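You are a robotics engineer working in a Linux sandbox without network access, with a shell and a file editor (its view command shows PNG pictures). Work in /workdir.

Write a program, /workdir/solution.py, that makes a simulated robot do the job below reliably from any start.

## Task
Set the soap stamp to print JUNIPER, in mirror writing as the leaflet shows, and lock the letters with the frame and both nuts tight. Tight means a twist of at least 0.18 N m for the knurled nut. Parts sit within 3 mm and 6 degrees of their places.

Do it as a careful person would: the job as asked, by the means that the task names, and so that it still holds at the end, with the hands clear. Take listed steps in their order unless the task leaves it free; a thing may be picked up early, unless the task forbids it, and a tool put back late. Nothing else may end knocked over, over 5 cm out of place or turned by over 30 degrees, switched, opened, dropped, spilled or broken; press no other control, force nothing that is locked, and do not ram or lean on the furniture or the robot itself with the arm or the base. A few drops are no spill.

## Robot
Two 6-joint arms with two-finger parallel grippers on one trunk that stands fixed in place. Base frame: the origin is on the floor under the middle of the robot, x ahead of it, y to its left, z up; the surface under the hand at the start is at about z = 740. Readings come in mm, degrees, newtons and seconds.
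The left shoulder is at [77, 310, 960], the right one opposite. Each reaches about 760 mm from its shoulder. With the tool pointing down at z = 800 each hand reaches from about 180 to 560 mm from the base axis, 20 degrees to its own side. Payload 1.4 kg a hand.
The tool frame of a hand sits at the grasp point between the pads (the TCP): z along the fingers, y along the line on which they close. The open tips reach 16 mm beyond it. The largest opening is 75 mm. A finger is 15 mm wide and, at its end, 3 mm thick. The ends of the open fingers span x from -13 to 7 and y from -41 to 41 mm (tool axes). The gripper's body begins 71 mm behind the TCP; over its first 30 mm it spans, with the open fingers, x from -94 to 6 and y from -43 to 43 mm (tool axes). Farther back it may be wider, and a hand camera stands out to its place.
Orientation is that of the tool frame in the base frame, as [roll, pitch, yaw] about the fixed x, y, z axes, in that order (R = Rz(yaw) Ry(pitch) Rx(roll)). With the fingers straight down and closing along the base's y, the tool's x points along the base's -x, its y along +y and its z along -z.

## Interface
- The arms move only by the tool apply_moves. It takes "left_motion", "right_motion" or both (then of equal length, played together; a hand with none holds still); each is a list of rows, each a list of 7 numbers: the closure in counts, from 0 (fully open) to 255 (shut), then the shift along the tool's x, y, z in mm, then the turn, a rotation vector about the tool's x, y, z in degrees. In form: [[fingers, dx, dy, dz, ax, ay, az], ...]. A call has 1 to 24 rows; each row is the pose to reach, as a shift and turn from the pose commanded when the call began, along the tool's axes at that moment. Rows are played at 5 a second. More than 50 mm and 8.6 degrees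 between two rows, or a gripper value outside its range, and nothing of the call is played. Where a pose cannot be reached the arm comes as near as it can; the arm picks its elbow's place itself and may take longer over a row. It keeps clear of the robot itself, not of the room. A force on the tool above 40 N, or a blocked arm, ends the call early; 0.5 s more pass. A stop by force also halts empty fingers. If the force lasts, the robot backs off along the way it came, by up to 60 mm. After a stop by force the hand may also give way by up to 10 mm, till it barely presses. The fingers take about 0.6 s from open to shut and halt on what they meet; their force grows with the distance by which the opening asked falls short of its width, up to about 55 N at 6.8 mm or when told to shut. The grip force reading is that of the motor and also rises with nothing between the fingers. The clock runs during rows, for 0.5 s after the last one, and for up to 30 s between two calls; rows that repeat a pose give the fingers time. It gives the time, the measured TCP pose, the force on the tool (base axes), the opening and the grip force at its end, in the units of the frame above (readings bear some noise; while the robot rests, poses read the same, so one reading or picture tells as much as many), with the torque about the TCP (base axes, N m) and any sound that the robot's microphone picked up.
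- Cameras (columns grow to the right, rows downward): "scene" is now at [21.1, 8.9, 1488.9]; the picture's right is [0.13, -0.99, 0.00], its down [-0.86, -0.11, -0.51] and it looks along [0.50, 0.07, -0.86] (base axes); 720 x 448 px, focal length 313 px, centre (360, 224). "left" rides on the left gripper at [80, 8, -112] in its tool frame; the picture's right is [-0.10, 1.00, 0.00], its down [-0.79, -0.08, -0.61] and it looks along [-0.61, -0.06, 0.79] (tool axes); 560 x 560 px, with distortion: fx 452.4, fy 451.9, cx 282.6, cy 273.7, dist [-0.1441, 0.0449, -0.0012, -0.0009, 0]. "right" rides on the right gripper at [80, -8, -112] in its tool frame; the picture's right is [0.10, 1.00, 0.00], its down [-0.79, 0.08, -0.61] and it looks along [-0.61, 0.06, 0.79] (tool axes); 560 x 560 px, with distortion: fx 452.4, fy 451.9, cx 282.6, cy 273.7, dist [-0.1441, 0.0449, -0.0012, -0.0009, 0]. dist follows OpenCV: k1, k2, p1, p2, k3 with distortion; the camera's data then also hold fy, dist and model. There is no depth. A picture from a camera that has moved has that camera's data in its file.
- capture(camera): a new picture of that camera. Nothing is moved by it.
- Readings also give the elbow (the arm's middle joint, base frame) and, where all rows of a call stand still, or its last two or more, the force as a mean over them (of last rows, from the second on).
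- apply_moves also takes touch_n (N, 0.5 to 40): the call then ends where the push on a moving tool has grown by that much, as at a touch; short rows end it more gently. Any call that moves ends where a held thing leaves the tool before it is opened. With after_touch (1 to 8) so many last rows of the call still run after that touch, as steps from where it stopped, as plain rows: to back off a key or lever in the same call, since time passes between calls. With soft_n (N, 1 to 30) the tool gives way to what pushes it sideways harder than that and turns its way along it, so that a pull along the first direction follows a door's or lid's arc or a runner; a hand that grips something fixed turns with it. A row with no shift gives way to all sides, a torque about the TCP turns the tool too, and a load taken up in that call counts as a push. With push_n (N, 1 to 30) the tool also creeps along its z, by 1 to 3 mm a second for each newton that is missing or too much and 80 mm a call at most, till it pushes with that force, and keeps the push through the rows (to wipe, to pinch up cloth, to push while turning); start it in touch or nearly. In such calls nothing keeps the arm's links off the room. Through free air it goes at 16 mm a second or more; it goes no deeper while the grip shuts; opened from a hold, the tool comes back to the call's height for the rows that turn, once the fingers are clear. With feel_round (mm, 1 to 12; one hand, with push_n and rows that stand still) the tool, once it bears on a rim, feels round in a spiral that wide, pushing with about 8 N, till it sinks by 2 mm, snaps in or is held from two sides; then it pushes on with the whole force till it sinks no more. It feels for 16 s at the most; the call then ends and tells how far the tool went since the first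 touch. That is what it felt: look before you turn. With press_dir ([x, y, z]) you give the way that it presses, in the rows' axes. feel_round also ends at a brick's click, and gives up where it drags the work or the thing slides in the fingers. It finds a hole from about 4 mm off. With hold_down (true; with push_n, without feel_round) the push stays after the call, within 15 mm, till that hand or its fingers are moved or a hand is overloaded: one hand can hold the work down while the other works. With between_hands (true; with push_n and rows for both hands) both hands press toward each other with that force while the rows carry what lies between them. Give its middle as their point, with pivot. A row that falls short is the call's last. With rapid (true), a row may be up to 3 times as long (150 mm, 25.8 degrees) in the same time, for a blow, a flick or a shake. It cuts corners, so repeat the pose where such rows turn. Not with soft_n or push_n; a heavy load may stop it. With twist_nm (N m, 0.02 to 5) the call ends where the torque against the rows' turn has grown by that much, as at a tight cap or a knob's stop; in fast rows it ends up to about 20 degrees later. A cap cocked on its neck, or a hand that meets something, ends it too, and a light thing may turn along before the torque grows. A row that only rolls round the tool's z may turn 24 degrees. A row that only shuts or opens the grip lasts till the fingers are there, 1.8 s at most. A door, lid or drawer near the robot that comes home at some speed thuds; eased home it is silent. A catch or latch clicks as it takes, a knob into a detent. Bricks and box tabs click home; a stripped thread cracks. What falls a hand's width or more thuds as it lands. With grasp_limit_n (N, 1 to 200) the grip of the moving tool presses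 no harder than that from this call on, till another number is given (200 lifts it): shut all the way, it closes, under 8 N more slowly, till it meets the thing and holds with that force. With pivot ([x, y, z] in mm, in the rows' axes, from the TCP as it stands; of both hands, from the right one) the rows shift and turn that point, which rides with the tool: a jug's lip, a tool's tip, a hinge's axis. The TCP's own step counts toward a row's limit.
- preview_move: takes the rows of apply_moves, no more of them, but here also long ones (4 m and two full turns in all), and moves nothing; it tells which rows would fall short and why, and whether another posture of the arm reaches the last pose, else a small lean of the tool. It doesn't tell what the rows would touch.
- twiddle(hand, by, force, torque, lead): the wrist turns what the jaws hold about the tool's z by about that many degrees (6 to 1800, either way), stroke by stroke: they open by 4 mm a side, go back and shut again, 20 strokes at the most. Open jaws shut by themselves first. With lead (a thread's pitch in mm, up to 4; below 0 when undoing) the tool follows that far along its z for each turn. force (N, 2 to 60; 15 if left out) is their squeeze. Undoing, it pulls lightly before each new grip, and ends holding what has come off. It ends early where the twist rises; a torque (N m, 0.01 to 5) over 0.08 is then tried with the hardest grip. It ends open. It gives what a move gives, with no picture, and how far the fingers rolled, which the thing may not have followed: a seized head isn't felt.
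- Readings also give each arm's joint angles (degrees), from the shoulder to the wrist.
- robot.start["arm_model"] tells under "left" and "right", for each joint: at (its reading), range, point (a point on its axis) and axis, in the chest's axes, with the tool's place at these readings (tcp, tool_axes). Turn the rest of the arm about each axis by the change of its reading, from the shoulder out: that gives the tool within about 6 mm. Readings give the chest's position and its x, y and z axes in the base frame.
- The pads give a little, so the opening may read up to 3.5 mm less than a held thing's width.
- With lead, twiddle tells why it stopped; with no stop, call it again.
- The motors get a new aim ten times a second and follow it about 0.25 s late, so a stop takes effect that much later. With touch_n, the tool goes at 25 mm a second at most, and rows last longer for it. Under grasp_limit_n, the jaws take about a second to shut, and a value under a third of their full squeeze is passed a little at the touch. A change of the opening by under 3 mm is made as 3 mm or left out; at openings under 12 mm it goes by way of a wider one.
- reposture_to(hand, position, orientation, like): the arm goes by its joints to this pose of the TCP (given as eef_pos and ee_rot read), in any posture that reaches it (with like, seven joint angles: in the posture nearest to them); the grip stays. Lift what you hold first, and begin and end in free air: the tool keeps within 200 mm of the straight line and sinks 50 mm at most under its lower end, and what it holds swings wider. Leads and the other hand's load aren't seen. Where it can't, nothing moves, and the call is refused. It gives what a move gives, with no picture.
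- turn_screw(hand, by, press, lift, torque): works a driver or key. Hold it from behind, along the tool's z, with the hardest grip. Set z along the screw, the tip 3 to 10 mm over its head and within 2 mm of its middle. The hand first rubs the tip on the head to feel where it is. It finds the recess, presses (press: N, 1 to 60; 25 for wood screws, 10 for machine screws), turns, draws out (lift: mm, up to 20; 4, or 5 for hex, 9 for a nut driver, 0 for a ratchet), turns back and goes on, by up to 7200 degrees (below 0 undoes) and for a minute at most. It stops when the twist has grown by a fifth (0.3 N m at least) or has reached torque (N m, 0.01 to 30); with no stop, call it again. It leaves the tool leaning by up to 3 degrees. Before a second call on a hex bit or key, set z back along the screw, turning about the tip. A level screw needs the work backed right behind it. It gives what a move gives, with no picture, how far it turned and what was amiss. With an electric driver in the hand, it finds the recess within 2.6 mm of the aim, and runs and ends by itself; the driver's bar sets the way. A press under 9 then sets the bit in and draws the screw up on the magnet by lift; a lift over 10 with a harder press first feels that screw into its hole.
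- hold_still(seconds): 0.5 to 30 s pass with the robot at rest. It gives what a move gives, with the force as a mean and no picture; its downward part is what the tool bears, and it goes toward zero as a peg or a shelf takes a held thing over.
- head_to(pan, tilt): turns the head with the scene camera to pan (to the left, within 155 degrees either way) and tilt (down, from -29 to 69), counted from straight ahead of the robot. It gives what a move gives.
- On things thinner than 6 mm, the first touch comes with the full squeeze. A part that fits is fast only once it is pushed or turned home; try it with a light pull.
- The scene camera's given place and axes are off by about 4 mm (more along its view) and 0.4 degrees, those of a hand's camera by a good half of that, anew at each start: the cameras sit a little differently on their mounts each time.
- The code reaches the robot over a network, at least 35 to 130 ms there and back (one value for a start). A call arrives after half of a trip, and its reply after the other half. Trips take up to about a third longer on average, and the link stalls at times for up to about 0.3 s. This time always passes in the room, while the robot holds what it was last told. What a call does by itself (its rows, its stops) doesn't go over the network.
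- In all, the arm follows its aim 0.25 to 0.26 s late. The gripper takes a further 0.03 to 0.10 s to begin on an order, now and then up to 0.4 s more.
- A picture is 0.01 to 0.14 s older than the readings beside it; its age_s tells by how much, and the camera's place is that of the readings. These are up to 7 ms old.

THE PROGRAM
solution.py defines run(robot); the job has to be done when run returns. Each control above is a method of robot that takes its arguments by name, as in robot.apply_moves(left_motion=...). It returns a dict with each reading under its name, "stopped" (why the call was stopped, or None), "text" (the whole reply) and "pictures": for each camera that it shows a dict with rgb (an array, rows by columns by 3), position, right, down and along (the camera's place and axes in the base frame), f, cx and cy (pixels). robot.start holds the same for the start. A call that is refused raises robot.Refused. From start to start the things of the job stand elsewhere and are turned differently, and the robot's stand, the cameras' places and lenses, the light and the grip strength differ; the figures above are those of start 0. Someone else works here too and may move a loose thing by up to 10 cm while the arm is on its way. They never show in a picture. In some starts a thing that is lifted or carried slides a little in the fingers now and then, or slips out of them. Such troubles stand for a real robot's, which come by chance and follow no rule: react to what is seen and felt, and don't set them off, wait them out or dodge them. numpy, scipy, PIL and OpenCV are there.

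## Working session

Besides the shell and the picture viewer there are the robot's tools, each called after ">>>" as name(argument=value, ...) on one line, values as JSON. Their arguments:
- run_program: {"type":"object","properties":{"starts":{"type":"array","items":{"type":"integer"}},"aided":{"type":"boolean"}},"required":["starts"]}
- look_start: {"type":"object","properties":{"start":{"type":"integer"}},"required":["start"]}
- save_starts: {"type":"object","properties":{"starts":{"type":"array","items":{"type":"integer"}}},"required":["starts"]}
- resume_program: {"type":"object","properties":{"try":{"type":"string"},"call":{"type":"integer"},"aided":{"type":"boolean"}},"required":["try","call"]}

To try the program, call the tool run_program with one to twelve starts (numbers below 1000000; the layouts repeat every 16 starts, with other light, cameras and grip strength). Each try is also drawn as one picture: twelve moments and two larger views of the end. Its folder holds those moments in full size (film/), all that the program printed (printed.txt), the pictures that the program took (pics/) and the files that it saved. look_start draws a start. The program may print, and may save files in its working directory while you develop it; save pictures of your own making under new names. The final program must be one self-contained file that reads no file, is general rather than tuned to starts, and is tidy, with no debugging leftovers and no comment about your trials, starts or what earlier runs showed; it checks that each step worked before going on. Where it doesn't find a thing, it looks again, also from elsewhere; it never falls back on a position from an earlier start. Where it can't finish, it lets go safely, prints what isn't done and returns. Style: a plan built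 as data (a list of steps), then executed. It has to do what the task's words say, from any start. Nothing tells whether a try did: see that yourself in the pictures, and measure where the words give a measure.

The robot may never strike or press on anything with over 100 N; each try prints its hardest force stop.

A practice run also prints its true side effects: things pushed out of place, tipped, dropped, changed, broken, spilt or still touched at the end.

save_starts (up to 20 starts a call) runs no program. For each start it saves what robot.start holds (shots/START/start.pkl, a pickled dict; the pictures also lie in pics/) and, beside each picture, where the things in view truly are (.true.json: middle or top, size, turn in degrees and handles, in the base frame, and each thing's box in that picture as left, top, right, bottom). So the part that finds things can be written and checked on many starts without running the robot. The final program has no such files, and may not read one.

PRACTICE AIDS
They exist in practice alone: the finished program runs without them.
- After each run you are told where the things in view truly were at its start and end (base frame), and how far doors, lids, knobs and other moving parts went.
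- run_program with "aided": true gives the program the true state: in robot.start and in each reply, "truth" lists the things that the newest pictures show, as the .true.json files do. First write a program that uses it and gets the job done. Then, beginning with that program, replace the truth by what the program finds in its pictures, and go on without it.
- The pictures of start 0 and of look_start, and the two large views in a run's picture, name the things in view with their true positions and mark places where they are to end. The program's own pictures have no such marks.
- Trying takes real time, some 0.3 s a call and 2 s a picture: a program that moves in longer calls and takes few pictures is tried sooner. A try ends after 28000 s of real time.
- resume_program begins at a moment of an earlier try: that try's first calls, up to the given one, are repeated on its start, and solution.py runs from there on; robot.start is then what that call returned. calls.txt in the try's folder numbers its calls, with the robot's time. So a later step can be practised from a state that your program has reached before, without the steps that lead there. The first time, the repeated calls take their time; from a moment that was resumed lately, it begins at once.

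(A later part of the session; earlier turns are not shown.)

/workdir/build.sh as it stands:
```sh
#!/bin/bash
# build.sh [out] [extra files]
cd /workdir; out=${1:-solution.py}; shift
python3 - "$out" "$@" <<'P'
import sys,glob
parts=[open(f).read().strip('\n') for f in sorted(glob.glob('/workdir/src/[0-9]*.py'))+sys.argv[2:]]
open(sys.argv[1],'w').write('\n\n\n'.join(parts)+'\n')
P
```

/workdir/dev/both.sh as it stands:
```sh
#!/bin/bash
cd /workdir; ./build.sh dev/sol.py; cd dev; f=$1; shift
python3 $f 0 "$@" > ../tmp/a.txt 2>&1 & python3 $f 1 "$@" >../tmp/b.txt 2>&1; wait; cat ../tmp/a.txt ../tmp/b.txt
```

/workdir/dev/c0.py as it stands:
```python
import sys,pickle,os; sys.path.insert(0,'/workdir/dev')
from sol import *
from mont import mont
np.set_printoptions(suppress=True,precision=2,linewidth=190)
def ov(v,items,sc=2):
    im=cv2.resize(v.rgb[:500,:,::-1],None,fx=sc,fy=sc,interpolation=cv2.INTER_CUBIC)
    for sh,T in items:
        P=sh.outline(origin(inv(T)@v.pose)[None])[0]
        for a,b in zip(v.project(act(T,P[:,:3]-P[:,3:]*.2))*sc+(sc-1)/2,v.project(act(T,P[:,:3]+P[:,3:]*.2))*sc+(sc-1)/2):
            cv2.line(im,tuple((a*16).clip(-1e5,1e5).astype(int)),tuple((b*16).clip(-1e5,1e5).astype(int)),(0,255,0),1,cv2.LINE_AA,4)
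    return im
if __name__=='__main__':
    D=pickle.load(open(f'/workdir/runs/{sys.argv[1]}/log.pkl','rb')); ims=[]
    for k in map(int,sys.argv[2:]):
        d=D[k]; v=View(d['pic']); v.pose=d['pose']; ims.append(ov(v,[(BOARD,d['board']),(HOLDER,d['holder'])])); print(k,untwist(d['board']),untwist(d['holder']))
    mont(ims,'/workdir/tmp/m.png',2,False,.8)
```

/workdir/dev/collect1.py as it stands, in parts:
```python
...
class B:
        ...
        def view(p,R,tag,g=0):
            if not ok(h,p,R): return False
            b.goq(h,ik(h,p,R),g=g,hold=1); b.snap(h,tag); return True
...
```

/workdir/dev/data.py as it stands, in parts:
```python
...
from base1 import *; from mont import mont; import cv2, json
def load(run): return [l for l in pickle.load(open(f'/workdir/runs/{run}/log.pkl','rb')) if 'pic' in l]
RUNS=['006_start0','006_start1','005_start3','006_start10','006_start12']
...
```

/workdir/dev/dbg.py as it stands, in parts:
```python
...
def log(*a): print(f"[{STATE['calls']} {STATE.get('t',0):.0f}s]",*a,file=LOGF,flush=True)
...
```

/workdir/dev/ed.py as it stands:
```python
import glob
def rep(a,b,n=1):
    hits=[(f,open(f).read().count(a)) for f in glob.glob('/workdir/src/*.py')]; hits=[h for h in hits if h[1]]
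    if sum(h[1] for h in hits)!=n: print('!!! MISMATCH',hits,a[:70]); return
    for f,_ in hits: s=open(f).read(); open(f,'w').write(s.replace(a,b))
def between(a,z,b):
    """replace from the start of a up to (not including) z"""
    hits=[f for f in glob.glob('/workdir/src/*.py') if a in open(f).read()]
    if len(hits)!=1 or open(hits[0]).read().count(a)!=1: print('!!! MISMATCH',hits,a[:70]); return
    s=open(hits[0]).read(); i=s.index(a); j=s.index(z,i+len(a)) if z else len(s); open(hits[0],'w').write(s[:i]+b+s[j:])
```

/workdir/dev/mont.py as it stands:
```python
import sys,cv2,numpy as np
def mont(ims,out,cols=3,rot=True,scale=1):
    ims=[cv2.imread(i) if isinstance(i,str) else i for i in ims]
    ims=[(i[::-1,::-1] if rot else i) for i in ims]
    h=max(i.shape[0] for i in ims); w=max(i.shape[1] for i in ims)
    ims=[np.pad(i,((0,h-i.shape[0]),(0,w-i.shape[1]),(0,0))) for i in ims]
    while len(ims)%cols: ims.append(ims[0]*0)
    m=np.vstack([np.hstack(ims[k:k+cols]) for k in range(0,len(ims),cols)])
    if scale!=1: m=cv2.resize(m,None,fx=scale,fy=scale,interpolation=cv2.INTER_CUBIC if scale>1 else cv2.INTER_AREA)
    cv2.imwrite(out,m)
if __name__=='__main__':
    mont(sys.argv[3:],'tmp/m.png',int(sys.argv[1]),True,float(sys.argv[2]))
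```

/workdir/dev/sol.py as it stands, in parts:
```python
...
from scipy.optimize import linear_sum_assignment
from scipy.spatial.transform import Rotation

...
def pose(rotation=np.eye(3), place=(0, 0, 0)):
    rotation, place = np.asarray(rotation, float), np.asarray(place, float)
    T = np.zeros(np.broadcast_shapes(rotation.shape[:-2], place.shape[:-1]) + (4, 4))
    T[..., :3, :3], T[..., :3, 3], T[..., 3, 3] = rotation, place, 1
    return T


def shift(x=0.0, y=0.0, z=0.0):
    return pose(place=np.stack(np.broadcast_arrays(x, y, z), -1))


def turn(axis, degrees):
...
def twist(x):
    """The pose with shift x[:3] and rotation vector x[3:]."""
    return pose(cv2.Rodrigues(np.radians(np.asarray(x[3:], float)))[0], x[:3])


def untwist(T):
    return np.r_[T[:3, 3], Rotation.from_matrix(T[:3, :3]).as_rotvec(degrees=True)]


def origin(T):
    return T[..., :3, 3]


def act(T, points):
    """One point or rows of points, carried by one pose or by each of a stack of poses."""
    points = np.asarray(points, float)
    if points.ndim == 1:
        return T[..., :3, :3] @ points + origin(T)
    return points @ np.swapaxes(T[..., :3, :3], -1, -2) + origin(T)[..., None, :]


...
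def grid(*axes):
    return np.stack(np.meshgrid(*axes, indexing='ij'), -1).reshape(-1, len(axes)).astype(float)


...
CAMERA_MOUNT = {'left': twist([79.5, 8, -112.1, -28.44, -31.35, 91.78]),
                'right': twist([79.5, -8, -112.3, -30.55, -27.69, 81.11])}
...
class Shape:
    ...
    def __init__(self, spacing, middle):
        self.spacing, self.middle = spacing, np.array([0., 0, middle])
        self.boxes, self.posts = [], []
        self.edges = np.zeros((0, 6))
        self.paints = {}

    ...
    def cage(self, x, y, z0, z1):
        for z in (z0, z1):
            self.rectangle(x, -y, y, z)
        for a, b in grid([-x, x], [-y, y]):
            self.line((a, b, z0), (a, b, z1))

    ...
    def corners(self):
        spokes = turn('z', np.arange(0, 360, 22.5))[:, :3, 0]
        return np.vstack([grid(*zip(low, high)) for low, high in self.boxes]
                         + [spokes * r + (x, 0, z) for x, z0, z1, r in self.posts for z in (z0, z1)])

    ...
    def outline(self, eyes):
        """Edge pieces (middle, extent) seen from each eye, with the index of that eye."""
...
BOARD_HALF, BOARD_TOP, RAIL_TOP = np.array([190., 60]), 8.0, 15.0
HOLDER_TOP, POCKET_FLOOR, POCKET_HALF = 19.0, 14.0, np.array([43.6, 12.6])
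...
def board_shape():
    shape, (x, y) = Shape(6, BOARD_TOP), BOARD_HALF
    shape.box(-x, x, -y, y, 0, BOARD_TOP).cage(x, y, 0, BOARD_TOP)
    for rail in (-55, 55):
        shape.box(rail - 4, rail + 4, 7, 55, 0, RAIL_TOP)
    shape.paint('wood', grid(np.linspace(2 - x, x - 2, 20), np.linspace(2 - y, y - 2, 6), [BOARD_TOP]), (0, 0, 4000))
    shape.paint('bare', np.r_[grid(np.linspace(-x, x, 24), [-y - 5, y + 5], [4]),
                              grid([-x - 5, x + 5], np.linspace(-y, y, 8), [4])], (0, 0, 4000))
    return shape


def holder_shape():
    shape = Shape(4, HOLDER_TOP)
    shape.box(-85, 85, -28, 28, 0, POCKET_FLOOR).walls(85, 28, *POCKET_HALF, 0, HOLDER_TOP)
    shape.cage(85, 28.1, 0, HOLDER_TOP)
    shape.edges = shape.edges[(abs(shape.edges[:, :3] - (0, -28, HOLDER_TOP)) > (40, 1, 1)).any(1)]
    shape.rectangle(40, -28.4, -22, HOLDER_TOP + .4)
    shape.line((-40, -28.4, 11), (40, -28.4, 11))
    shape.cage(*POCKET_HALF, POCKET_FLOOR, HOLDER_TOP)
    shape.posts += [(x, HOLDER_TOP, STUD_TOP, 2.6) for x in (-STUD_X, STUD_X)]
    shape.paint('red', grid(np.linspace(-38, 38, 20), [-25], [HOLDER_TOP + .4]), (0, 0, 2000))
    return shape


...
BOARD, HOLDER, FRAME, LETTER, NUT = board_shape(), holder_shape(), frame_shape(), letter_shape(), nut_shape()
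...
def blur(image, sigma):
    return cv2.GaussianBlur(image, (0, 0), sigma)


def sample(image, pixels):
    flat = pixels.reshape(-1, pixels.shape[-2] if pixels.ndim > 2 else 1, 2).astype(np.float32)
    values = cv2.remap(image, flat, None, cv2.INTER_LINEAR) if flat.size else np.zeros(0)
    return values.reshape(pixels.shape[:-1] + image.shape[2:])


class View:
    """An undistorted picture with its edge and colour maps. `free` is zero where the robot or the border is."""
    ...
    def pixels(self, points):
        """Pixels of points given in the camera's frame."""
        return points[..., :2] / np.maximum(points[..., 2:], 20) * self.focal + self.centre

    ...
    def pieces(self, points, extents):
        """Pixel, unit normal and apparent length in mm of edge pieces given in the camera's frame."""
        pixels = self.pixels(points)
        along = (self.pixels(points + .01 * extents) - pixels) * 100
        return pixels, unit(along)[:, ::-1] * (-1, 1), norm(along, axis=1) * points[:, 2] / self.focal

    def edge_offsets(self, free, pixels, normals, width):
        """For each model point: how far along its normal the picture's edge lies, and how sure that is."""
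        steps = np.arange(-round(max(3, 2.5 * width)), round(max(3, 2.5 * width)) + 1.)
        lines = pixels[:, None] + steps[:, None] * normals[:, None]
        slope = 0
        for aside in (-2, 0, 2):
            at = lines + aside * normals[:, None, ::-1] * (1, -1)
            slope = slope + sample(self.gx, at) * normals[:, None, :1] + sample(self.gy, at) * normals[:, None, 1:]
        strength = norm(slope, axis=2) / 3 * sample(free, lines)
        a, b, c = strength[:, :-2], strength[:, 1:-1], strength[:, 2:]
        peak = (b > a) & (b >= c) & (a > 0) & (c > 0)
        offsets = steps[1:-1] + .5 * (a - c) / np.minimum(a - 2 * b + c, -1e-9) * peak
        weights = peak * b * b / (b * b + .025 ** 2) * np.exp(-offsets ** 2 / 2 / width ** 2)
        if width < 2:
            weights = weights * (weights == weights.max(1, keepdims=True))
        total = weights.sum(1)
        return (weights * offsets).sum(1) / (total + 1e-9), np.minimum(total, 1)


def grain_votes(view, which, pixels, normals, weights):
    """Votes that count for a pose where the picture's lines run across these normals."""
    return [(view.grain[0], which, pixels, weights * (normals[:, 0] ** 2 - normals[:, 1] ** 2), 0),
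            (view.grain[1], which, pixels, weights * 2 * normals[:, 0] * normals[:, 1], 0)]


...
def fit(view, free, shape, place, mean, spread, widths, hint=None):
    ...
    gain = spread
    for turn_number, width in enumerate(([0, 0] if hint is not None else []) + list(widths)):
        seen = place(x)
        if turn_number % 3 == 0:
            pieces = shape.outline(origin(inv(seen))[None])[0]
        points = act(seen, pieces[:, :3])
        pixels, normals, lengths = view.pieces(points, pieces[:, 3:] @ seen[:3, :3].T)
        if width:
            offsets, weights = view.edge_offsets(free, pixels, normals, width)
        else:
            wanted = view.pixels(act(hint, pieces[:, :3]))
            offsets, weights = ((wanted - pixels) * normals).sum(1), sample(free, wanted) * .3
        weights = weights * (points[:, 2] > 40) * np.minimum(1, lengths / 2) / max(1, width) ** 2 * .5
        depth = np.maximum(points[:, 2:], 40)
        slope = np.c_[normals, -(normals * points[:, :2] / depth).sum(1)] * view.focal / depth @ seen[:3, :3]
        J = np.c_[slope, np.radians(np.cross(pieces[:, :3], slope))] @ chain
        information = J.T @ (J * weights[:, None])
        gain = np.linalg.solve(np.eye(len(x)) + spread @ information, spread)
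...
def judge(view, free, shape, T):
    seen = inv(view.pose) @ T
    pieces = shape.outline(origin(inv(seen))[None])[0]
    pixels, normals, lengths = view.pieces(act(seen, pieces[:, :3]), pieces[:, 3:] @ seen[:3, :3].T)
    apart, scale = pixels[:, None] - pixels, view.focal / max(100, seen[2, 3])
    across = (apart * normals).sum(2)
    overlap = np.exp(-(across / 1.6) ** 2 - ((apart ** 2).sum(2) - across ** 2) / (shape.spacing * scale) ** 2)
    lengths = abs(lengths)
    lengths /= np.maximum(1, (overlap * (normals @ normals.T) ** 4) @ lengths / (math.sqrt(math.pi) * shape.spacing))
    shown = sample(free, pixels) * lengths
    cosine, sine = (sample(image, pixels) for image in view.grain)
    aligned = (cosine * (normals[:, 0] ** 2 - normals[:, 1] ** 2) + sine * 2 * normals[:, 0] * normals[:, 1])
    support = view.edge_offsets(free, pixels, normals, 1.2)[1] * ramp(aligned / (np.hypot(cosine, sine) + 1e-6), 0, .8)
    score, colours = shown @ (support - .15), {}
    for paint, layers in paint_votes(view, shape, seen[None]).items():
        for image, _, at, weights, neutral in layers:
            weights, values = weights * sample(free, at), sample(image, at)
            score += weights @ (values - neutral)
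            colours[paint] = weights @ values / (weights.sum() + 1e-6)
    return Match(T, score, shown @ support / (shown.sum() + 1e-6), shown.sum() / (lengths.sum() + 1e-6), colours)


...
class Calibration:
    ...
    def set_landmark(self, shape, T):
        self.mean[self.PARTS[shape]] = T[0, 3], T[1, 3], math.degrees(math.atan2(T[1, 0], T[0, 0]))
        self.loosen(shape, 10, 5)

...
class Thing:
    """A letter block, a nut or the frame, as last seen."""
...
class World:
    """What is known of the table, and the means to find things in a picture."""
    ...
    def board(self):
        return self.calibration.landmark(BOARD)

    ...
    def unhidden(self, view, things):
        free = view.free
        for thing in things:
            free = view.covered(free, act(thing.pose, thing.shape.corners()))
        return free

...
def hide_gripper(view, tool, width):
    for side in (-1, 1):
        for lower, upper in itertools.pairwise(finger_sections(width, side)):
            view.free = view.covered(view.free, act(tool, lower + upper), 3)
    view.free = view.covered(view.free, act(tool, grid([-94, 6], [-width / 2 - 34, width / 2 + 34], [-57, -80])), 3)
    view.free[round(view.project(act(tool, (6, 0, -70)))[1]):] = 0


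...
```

View /workdir/tmp/m.png

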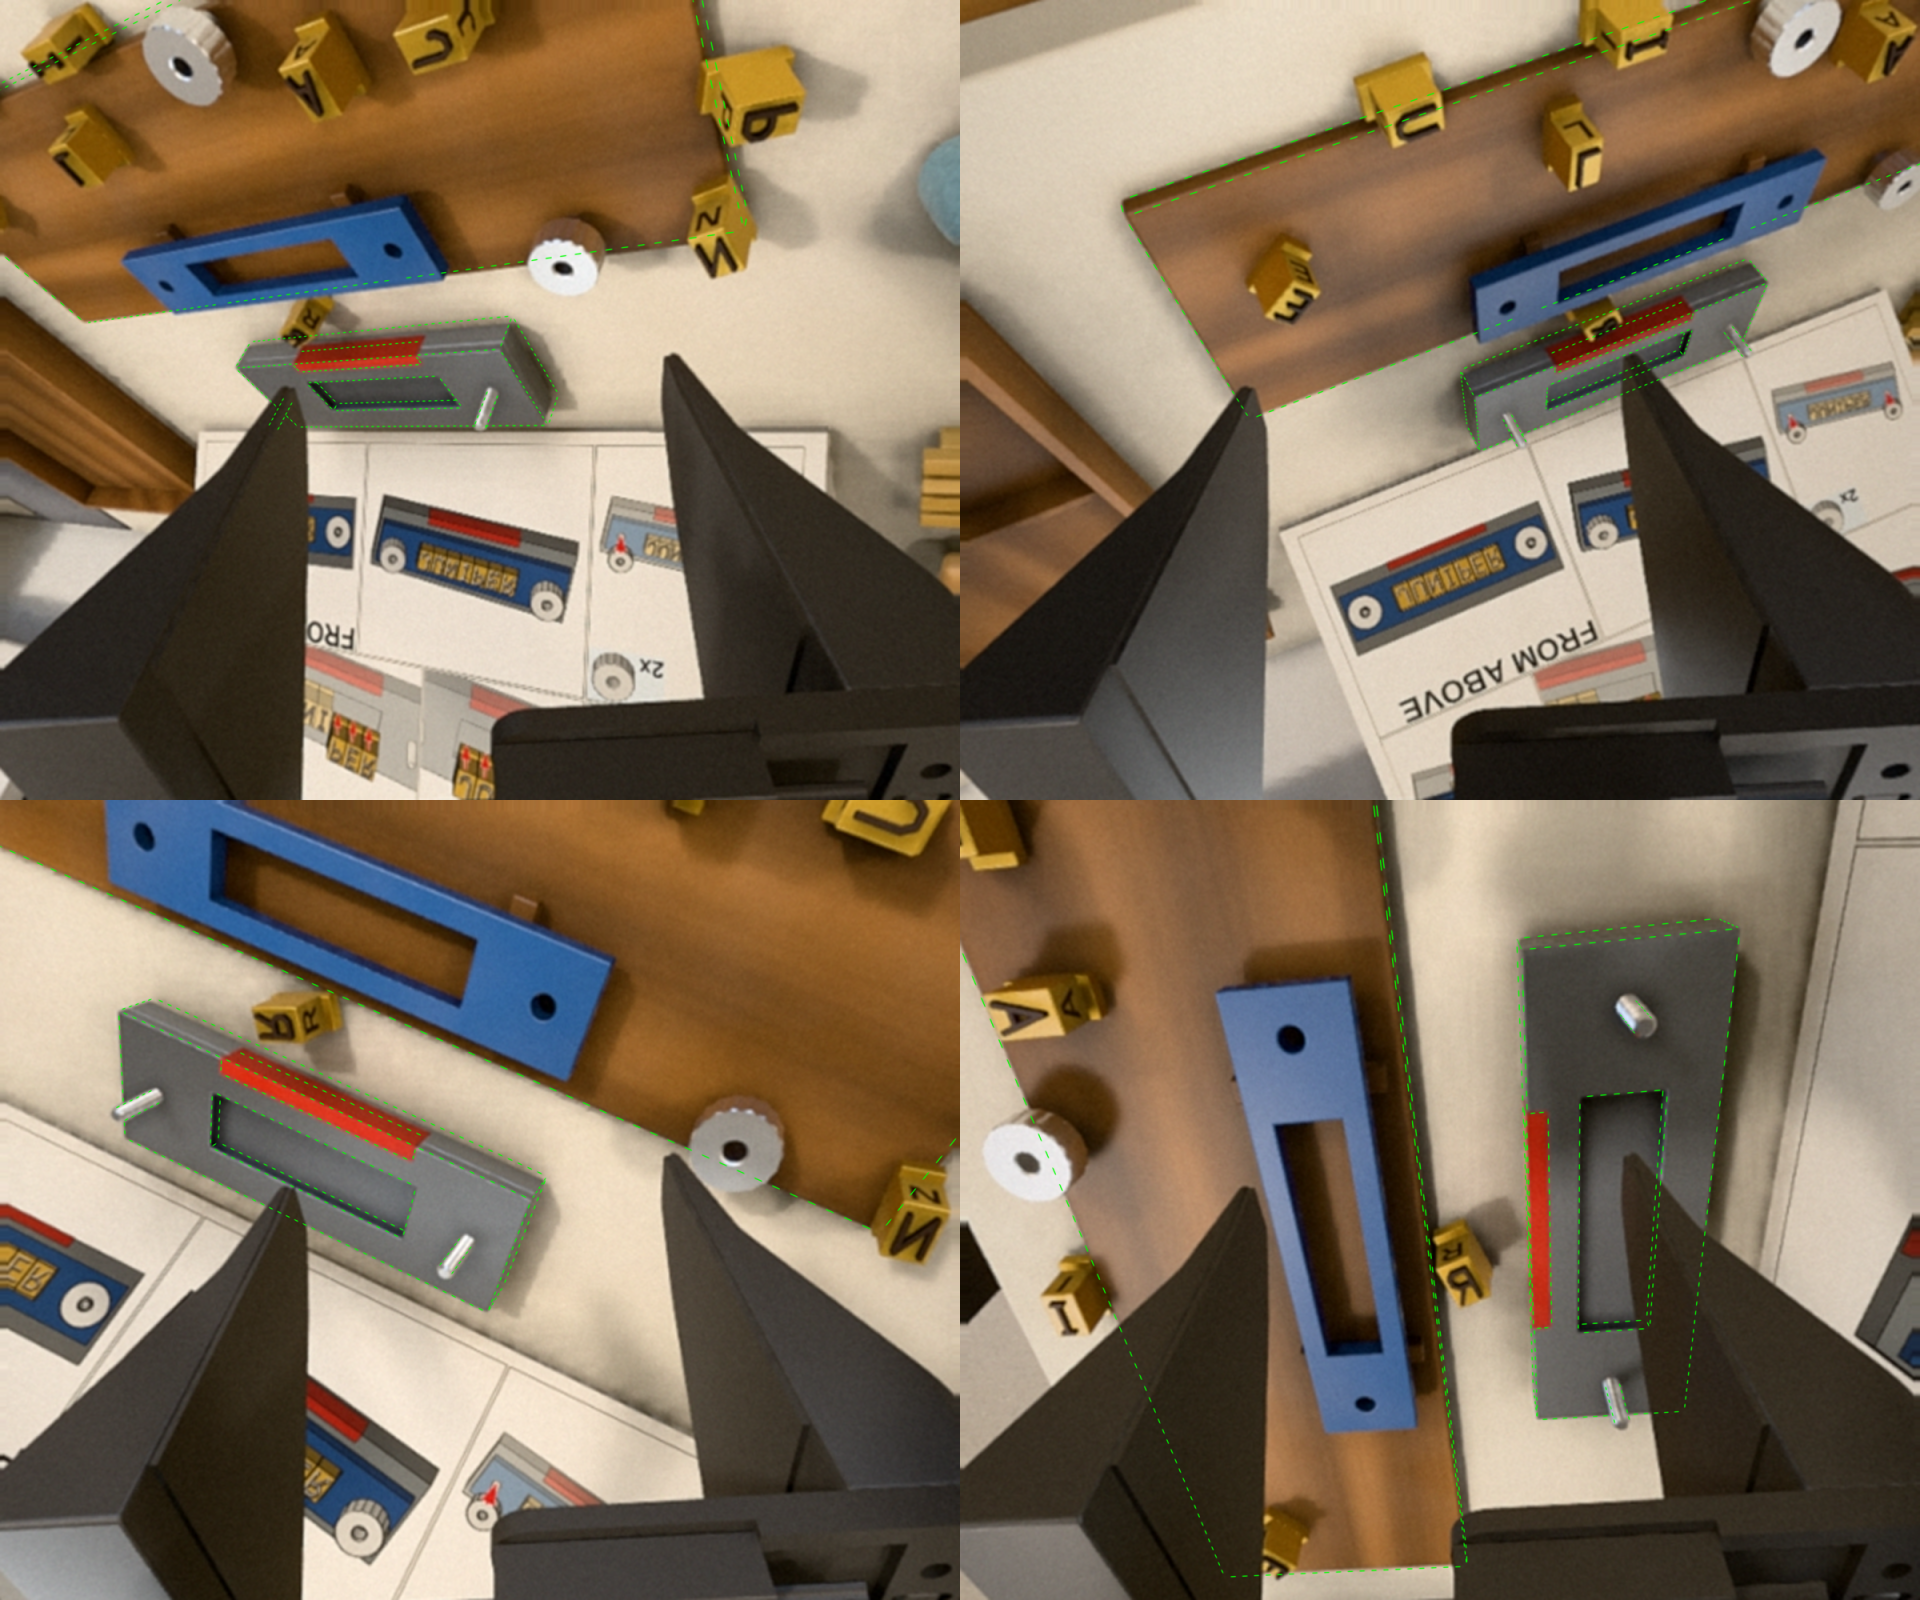

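```bash
cd /workdir && cp -r src src_ctx3 && cd dev && cat > /tmp/e.py <<'E'
from ed import *
rep('''    def edge_offsets(self, free, pixels, normals, width):
        """For each model point: how far along its normal the picture's edge lies, and how sure that is."""
''','''    def edge_offsets(self, free, pixels, normals, width, body=None):
        """For each model point: how far along its normal the picture's edge lies, and how sure that is.

        `body` holds the corner pixels of a dark block on the pale table: only a strong rise in light is its outline.
        """
''')
rep('''        strength = norm(slope, axis=2) / 3 * sample(free, lines)
''','''        strength = norm(slope, axis=2) / 3 * sample(free, lines)
        if body is not None:
            sides = ConvexHull(body, qhull_options='QJ').equations
            beyond = pixels @ sides[:, :2].T + sides[:, 2]
            outward, inset = (sides[beyond.argmax(1), :2] * normals).sum(1)[:, None], -beyond.max(1)[:, None]
            strength *= np.where((inset < .3) & (abs(outward) > .95), .3 * (slope[..., 0] * outward > 0),
                                 abs(inset) > (1.5 + 2 * width) * outward ** 8)
''')
rep('''            offsets, weights = view.edge_offsets(free, pixels, normals, width)
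''','''            offsets, weights = view.edge_offsets(free, pixels, normals, width, body_pixels(view, shape, seen))
''')
rep('''    support = view.edge_offsets(free, pixels, normals, 1.2)[1] * ramp''','''    support = view.edge_offsets(free, pixels, normals, 1.2)[1] * ramp''')
rep('''def grain_votes(view''','''def body_pixels(view, shape, seen):
    return None if shape.body is None else view.pixels(act(seen, shape.body))


def grain_votes(view''')
rep('''        self.boxes, self.posts = [], []
''','''        self.boxes, self.posts, self.body = [], [], None
''')
rep('''    for rail in (-55, 55):''','''    shape.body = shape.edges[:, :3]
    for rail in (-55, 55):''')
rep('''    shape.cage(85, 28.1, 0, HOLDER_TOP)
''','''    shape.cage(85, 28.1, 0, HOLDER_TOP)
    shape.body = grid([-85, 85], [-28.1, 28.1], [0, HOLDER_TOP])
''')
rep("    shape.body = shape.edges[:, :3]\n","    shape.body = grid(np.linspace(-x, x, 9), [-y, y], [0, BOARD_TOP])\n")
rep("    return None if shape.body is None else view.pixels(act(seen, shape.body))","    corners = act(seen, shape.body)\n    corners = corners[corners[:, 2] > 30]\n    return view.pixels(corners) if len(corners) > 3 else None")
rep("[], [], None","[], [], np.zeros((0, 3))")
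rep("from scipy.spatial.transform","from scipy.spatial import ConvexHull\nfrom scipy.spatial.transform")
E
python3 /tmp/e.py 2>&1 || PYTHONPATH=. python3 /tmp/e.py; cd .. && ./build.sh dev/sol.py && cat > dev/c1.py <<'E'
# free fits of board+holder per picture
from c0 import *
def truthworld(tr):
    w=World()
    for t in tr:
        T=shift(*t['centre'])@turn('z',t.get('yaw') or 0)
        if 'board' in t['name']: w.calibration.set_landmark(BOARD,T)
        elif 'holder' in t['name']: w.calibration.set_landmark(HOLDER,T)
        else:
            sh=FRAME if 'frame' in t['name'] else NUT if 'nut' in t['name'] else LETTER if 'letter' in t['name'] else None
            if sh: w.things.append(Thing(sh,T@shift(*-sh.middle)))
    return w
def resid(v,free,shape,seen,width):
    P=shape.outline(origin(inv(seen))[None])[0]; pts=act(seen,P[:,:3]); px,n,l=v.pieces(pts,P[:,3:]@seen[:3,:3].T)
    o,wt=v.edge_offsets(free,px,n,width,body_pixels(v,shape,seen)); wt=wt*(pts[:,2]>40)*np.minimum(1,l/2); d=np.maximum(pts[:,2:],40)
    s=np.c_[n,-(n*pts[:,:2]/d).sum(1)]*v.focal/d; return np.c_[s,np.radians(np.cross(pts,s))],o,wt,P[:,:3],px+n*o[:,None],n
if __name__=='__main__':
  run=['015_start6','015_start8'][int(sys.argv[1])]
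  D=pickle.load(open(f'/workdir/runs/{run}/log.pkl','rb')); w=truthworld(max((d['truth'] for d in D),key=len)); out=[]; ims=[]
  print(untwist(w.board),untwist(w.holder))
  for k,d in enumerate(D):
    v=View(d['pic']); v.pose=w.board@inv(d['board'])@d['pose']; P0=v.pose; hide_gripper(v,v.pose@inv(CAMERA_MOUNT['left']),75); v.free=cv2.erode(v.free,np.ones((7,7),np.uint8))
    for width in [8,8,6,6,4,4,3,2,1.5,1.2,1,1]:
        free=w.unhidden(v,w.things); R=[resid(v,free,s,inv(v.pose)@T,width) for s,T in[(BOARD,w.board),(HOLDER,w.holder)]]
        J,o,wt=[np.concatenate([r[i] for r in R]) for i in range(3)]
        x=np.linalg.solve(J.T@(J*wt[:,None])+np.eye(6)*.3,J.T@(wt*o)); v.pose=v.pose@inv(twist(x))
    print(k,untwist(inv(P0)@v.pose),'rms %.2f'%np.sqrt(wt@o**2/wt.sum()),[int(r[2].sum()) for r in R],np.array([judge(v,free,s,T).edges for s,T in[(BOARD,w.board),(HOLDER,w.holder)]]))
    out.append(dict(q=d['q'],aim=d['aim'],lead=d['lead'],pose=v.pose,R=R,board=w.board,holder=w.holder)); ims.append(ov(v,[(BOARD,w.board),(HOLDER,w.holder)]))
  pickle.dump(out,open(f'/workdir/tmp/free_{run}.pkl','wb')); mont([ims[i] for i in(0,2,20,26)],f'/workdir/tmp/m{sys.argv[1]}.png',2,False,.7)
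E
dev/both.sh c1.py
```

```text
Traceback (most recent call last):
  File "/tmp/e.py", line 1, in <module>
    from ed import *
ModuleNotFoundError: No module named 'ed'
[405. 140. 740.   0.   0. -90.] [528. 140. 740.   0.   0. -90.]
0 [-15.43  29.49  -8.43   4.83   2.84  -2.34] rms 0.63 [20, 147] [0.42 0.57]
1 [ 0.96  2.86  0.26  0.46 -0.12  0.01] rms 0.68 [75, 165] [0.69 0.71]
2 [ 3.58  3.45 -0.74  0.53 -0.57  0.04] rms 0.48 [48, 178] [0.76 0.72]
3 [21.27 24.28 -5.55  3.49 -3.59 -1.18] rms 0.54 [35, 96] [0.75 0.58]
4 [-0.58  0.4   0.92  0.11 -0.01  0.04] rms 0.34 [83, 183] [0.88 0.68]
5 [ 20.29 -13.32   3.03  -2.68  -3.38  -1.85] rms 0.61 [16, 106] [0.47 0.57]
6 [ 15.63 -12.67  -4.68  -3.54  -3.83  -0.43] rms 0.64 [11, 132] [0.27 0.62]
7 [ 16.27 -21.49  -7.22  -6.28  -3.58  -2.81] rms 0.47 [16, 123] [0.53 0.61]
8 [-0.34  1.78  0.7   0.26  0.09 -0.16] rms 0.55 [43, 160] [0.47 0.8 ]
9 [ 0.04 -1.33 -0.05 -0.12 -0.05  0.1 ] rms 0.49 [18, 147] [0.73 0.62]
10 [ 0.96 -1.22  0.45 -0.11 -0.17  0.06] rms 0.41 [31, 138] [0.84 0.64]
11 [ 0.04 -0.42  1.28  0.1  -0.21  0.03] rms 0.43 [34, 167] [0.88 0.63]
12 [-0.6   0.08  0.99 -0.05  0.02 -0.  ] rms 0.47 [35, 164] [0.76 0.62]
13 [ 6.8  -7.39 -3.09 -2.17 -1.56 -0.49] rms 0.48 [23, 150] [0.31 0.84]
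14 [ 17.88 -23.22  -8.07  -6.39  -3.7   -2.9 ] rms 0.50 [19, 123] [0.57 0.6 ]
15 [ 23.94 -17.26  -5.64  -4.52  -4.91  -2.88] rms 0.52 [24, 130] [0.56 0.61]
16 [ 19.8  -21.45  -8.15  -5.99  -4.11  -3.01] rms 0.52 [18, 104] [0.53 0.6 ]
17 [-1.08  4.92  0.3   1.17  0.04  0.11] rms 0.59 [13, 167] [0.96 0.72]
18 [-1.17  5.27  0.47  1.24  0.07  0.01] rms 0.62 [10, 151] [0.96 0.68]
19 [-2.07  1.63 -0.64  0.38  0.31 -0.04] rms 0.48 [8, 155] [0.82 0.76]
20 [-9.35 13.69 -3.86  2.81  1.87  0.72] rms 0.52 [20, 167] [0.76 0.67]
21 [-11.37  11.73  -3.     2.5    1.87   0.79] rms 0.59 [13, 166] [0.53 0.63]
22 [-13.46  13.99  -3.1    2.79   2.57   0.75] rms 0.57 [19, 160] [0.74 0.65]
23 [ 4.13  8.92  0.15  1.53 -1.2   0.52] rms 0.58 [12, 155] [0.54 0.62]
24 [ 1.54  1.95 -0.11  0.51 -0.44  0.53] rms 0.56 [12, 147] [0.51 0.61]
25 [ 3.87  4.96 -0.3   1.13 -0.89  0.69] rms 0.61 [15, 142] [0.55 0.6 ]
26 [ 5.4  -5.13  2.26 -1.45 -1.26 -0.74] rms 0.56 [3, 121] [0.39 0.6 ]
27 [ 3.22  1.65 -0.41  0.06 -0.9  -0.84] rms 0.66 [1, 111] [0.18 0.67]
28 [ 8.75 -2.56  0.55 -0.97 -2.12 -1.56] rms 0.48 [0, 153] [0.15 0.64]
29 [ 7.13  9.1  -4.91  1.3  -1.7  -1.51] rms 0.68 [17, 155] [0.5  0.66]
30 [ 6.53  9.31 -4.57  1.33 -1.51 -1.55] rms 0.67 [18, 160] [0.56 0.65]
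31 [ 5.67 10.76 -4.46  1.64 -1.17 -1.33] rms 0.68 [15, 192] [0.53 0.7 ]
[343.  20. 740.   0.   0. -89.] [463.  41. 740.   0.   0. -88.]
0 [ 1.   -0.91  1.51 -0.   -0.22  0.01] rms 0.44 [69, 192] [0.74 0.68]
1 [-0.45  1.59  0.67  0.35  0.1  -0.05] rms 0.42 [88, 126] [0.86 0.64]
2 [ 8.25 11.31 -0.55  2.07 -1.05 -0.47] rms 0.65 [97, 105] [0.72 0.44]
3 [-0.04  1.    0.79  0.2   0.08  0.16] rms 0.47 [71, 182] [0.78 0.73]
4 [-0.07  2.65  0.77  0.46 -0.01 -0.07] rms 0.54 [83, 79] [0.83 0.66]
5 [ 1.93  0.66  1.37  0.25 -0.29 -0.04] rms 0.48 [52, 171] [0.88 0.64]
6 [-1.25 -1.74  0.98 -0.28  0.44  0.07] rms 0.45 [10, 168] [0.62 0.65]
7 [-13.4    3.44  -0.21   1.16   2.61   0.08] rms 0.68 [1, 133] [0.17 0.57]
8 [  3.37 -10.83  -3.18  -3.4   -0.7   -1.68] rms 0.54 [17, 142] [0.38 0.8 ]
9 [-1.35  2.04  0.96  0.51  0.15  0.17] rms 0.58 [45, 108] [0.7  0.73]
10 [-0.9  -2.42  0.52 -0.44  0.02  0.24] rms 0.48 [10, 137] [0.54 0.65]
11 [ 1.12  0.69  0.39  0.32 -0.23 -0.01] rms 0.40 [12, 189] [0.69 0.79]
12 [-0.39 -0.79  0.15 -0.06  0.07 -0.04] rms 0.51 [41, 135] [0.75 0.58]
13 [-0.68 -1.91  0.6  -0.31  0.25  0.01] rms 0.45 [19, 171] [0.7  0.65]
14 [ 1.42  0.68 -0.03  0.19 -0.18  0.08] rms 0.37 [0, 201] [0.19 0.79]
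15 [ 1.79  1.12 -1.19  0.26 -0.25  0.09] rms 0.35 [0, 204] [0.15 0.8 ]
16 [ 1.65  0.64  0.08  0.17 -0.21  0.02] rms 0.36 [0, 201] [0.   0.79]
17 [ 0.5   0.36  0.12  0.15 -0.07 -0.16] rms 0.38 [31, 189] [0.75 0.79]
18 [ 0.13  0.42 -0.    0.16 -0.03 -0.14] rms 0.42 [18, 190] [0.65 0.79]
19 [ 1.66 -0.96  0.11 -0.08 -0.3  -0.06] rms 0.42 [19, 182] [0.7  0.77]
20 [-0.67 -0.06  0.74  0.01  0.03 -0.04] rms 0.53 [21, 153] [0.69 0.61]
21 [-0.19 -0.63  0.38 -0.09 -0.07 -0.03] rms 0.55 [23, 144] [0.71 0.6 ]
22 [-1.06 -2.49  0.53 -0.49  0.09  0.05] rms 0.50 [18, 153] [0.62 0.65]
23 [-2.87  1.27  0.58  0.24  0.5   0.3 ] rms 0.62 [52, 113] [0.71 0.74]
24 [-4.93  1.62  1.03  0.3   0.94  0.29] rms 0.55 [59, 115] [0.78 0.67]
25 [-2.93  0.78  1.19  0.17  0.47  0.26] rms 0.64 [58, 115] [0.72 0.73]
26 [ 1.21  1.18 -0.81  0.36 -0.12  0.28] rms 0.44 [3, 170] [0.22 0.65]
27 [ 2.6  13.14 -4.76  3.11 -0.37  0.69] rms 0.55 [6, 163] [0.49 0.66]
28 [-1.02 -2.6   0.57 -0.51  0.36 -0.11] rms 0.51 [6, 148] [0.53 0.63]
29 [-9.8   9.47 -5.65  2.29  2.41 -0.52] rms 0.56 [14, 164] [0.53 0.7 ]
30 [-9.41 13.7  -4.81  2.35  2.05 -0.4 ] rms 0.55 [13, 166] [0.51 0.63]
31 [-6.29 10.01 -1.04  1.53  1.04 -0.17] rms 0.62 [1, 153] [0.28 0.6 ]
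```

View /workdir/tmp/m0.png

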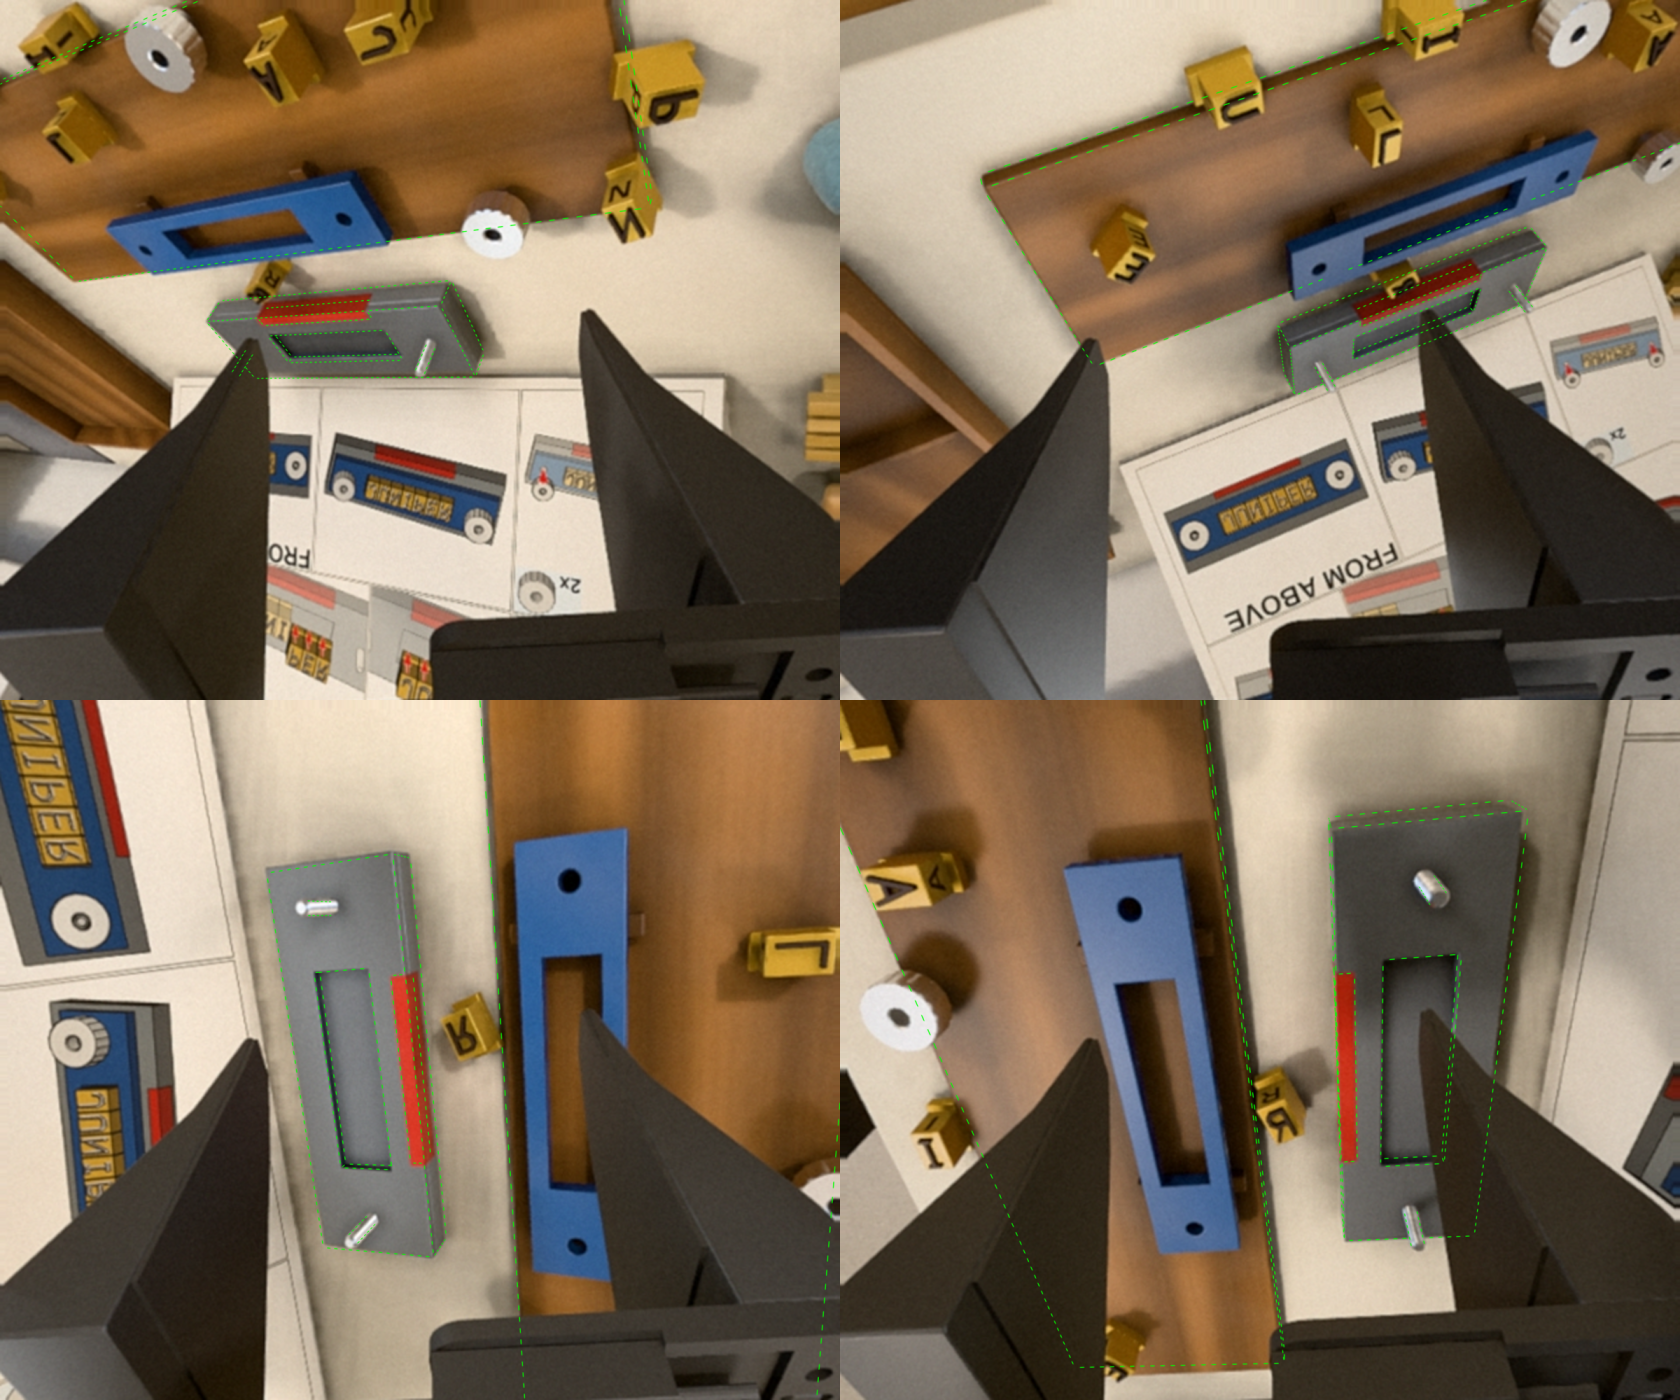

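```bash
cd /workdir/dev && cat > c2.py <<'E'
from c0 import *
ims=[]
for run,ks in [('015_start6',(2,26)),('015_start8',(2,))]:
  D=pickle.load(open(f'/workdir/runs/{run}/log.pkl','rb'))
  for k in ks:
    v=View(D[k]['pic']); rgb=blur(v.rgb.astype(np.float32),.7); some = rgb[:440:3, ::3].reshape(-1, 3)
    pale = np.vstack([some[(some.min(1) > .6 * some.max(1)) & (some.max(1) < 250)], (128, 128, 128)])
    white = np.median(pale[pale[:, 1] >= np.median(pale[:, 1])], 0); r,g,b=cv2.split(rgb*(white[1]/white).astype(np.float32))
    c=(r-b)/(r+20); ims+=[v.rgb[:480,:,::-1],cv2.cvtColor((np.clip(c*1.3+.1,0,1)*255).astype(np.uint8),cv2.COLOR_GRAY2BGR)[:480]]
mont(ims,'/workdir/tmp/m.png',2,False,1.1)
E
python3 c2.py
```

```text
(no output)
```

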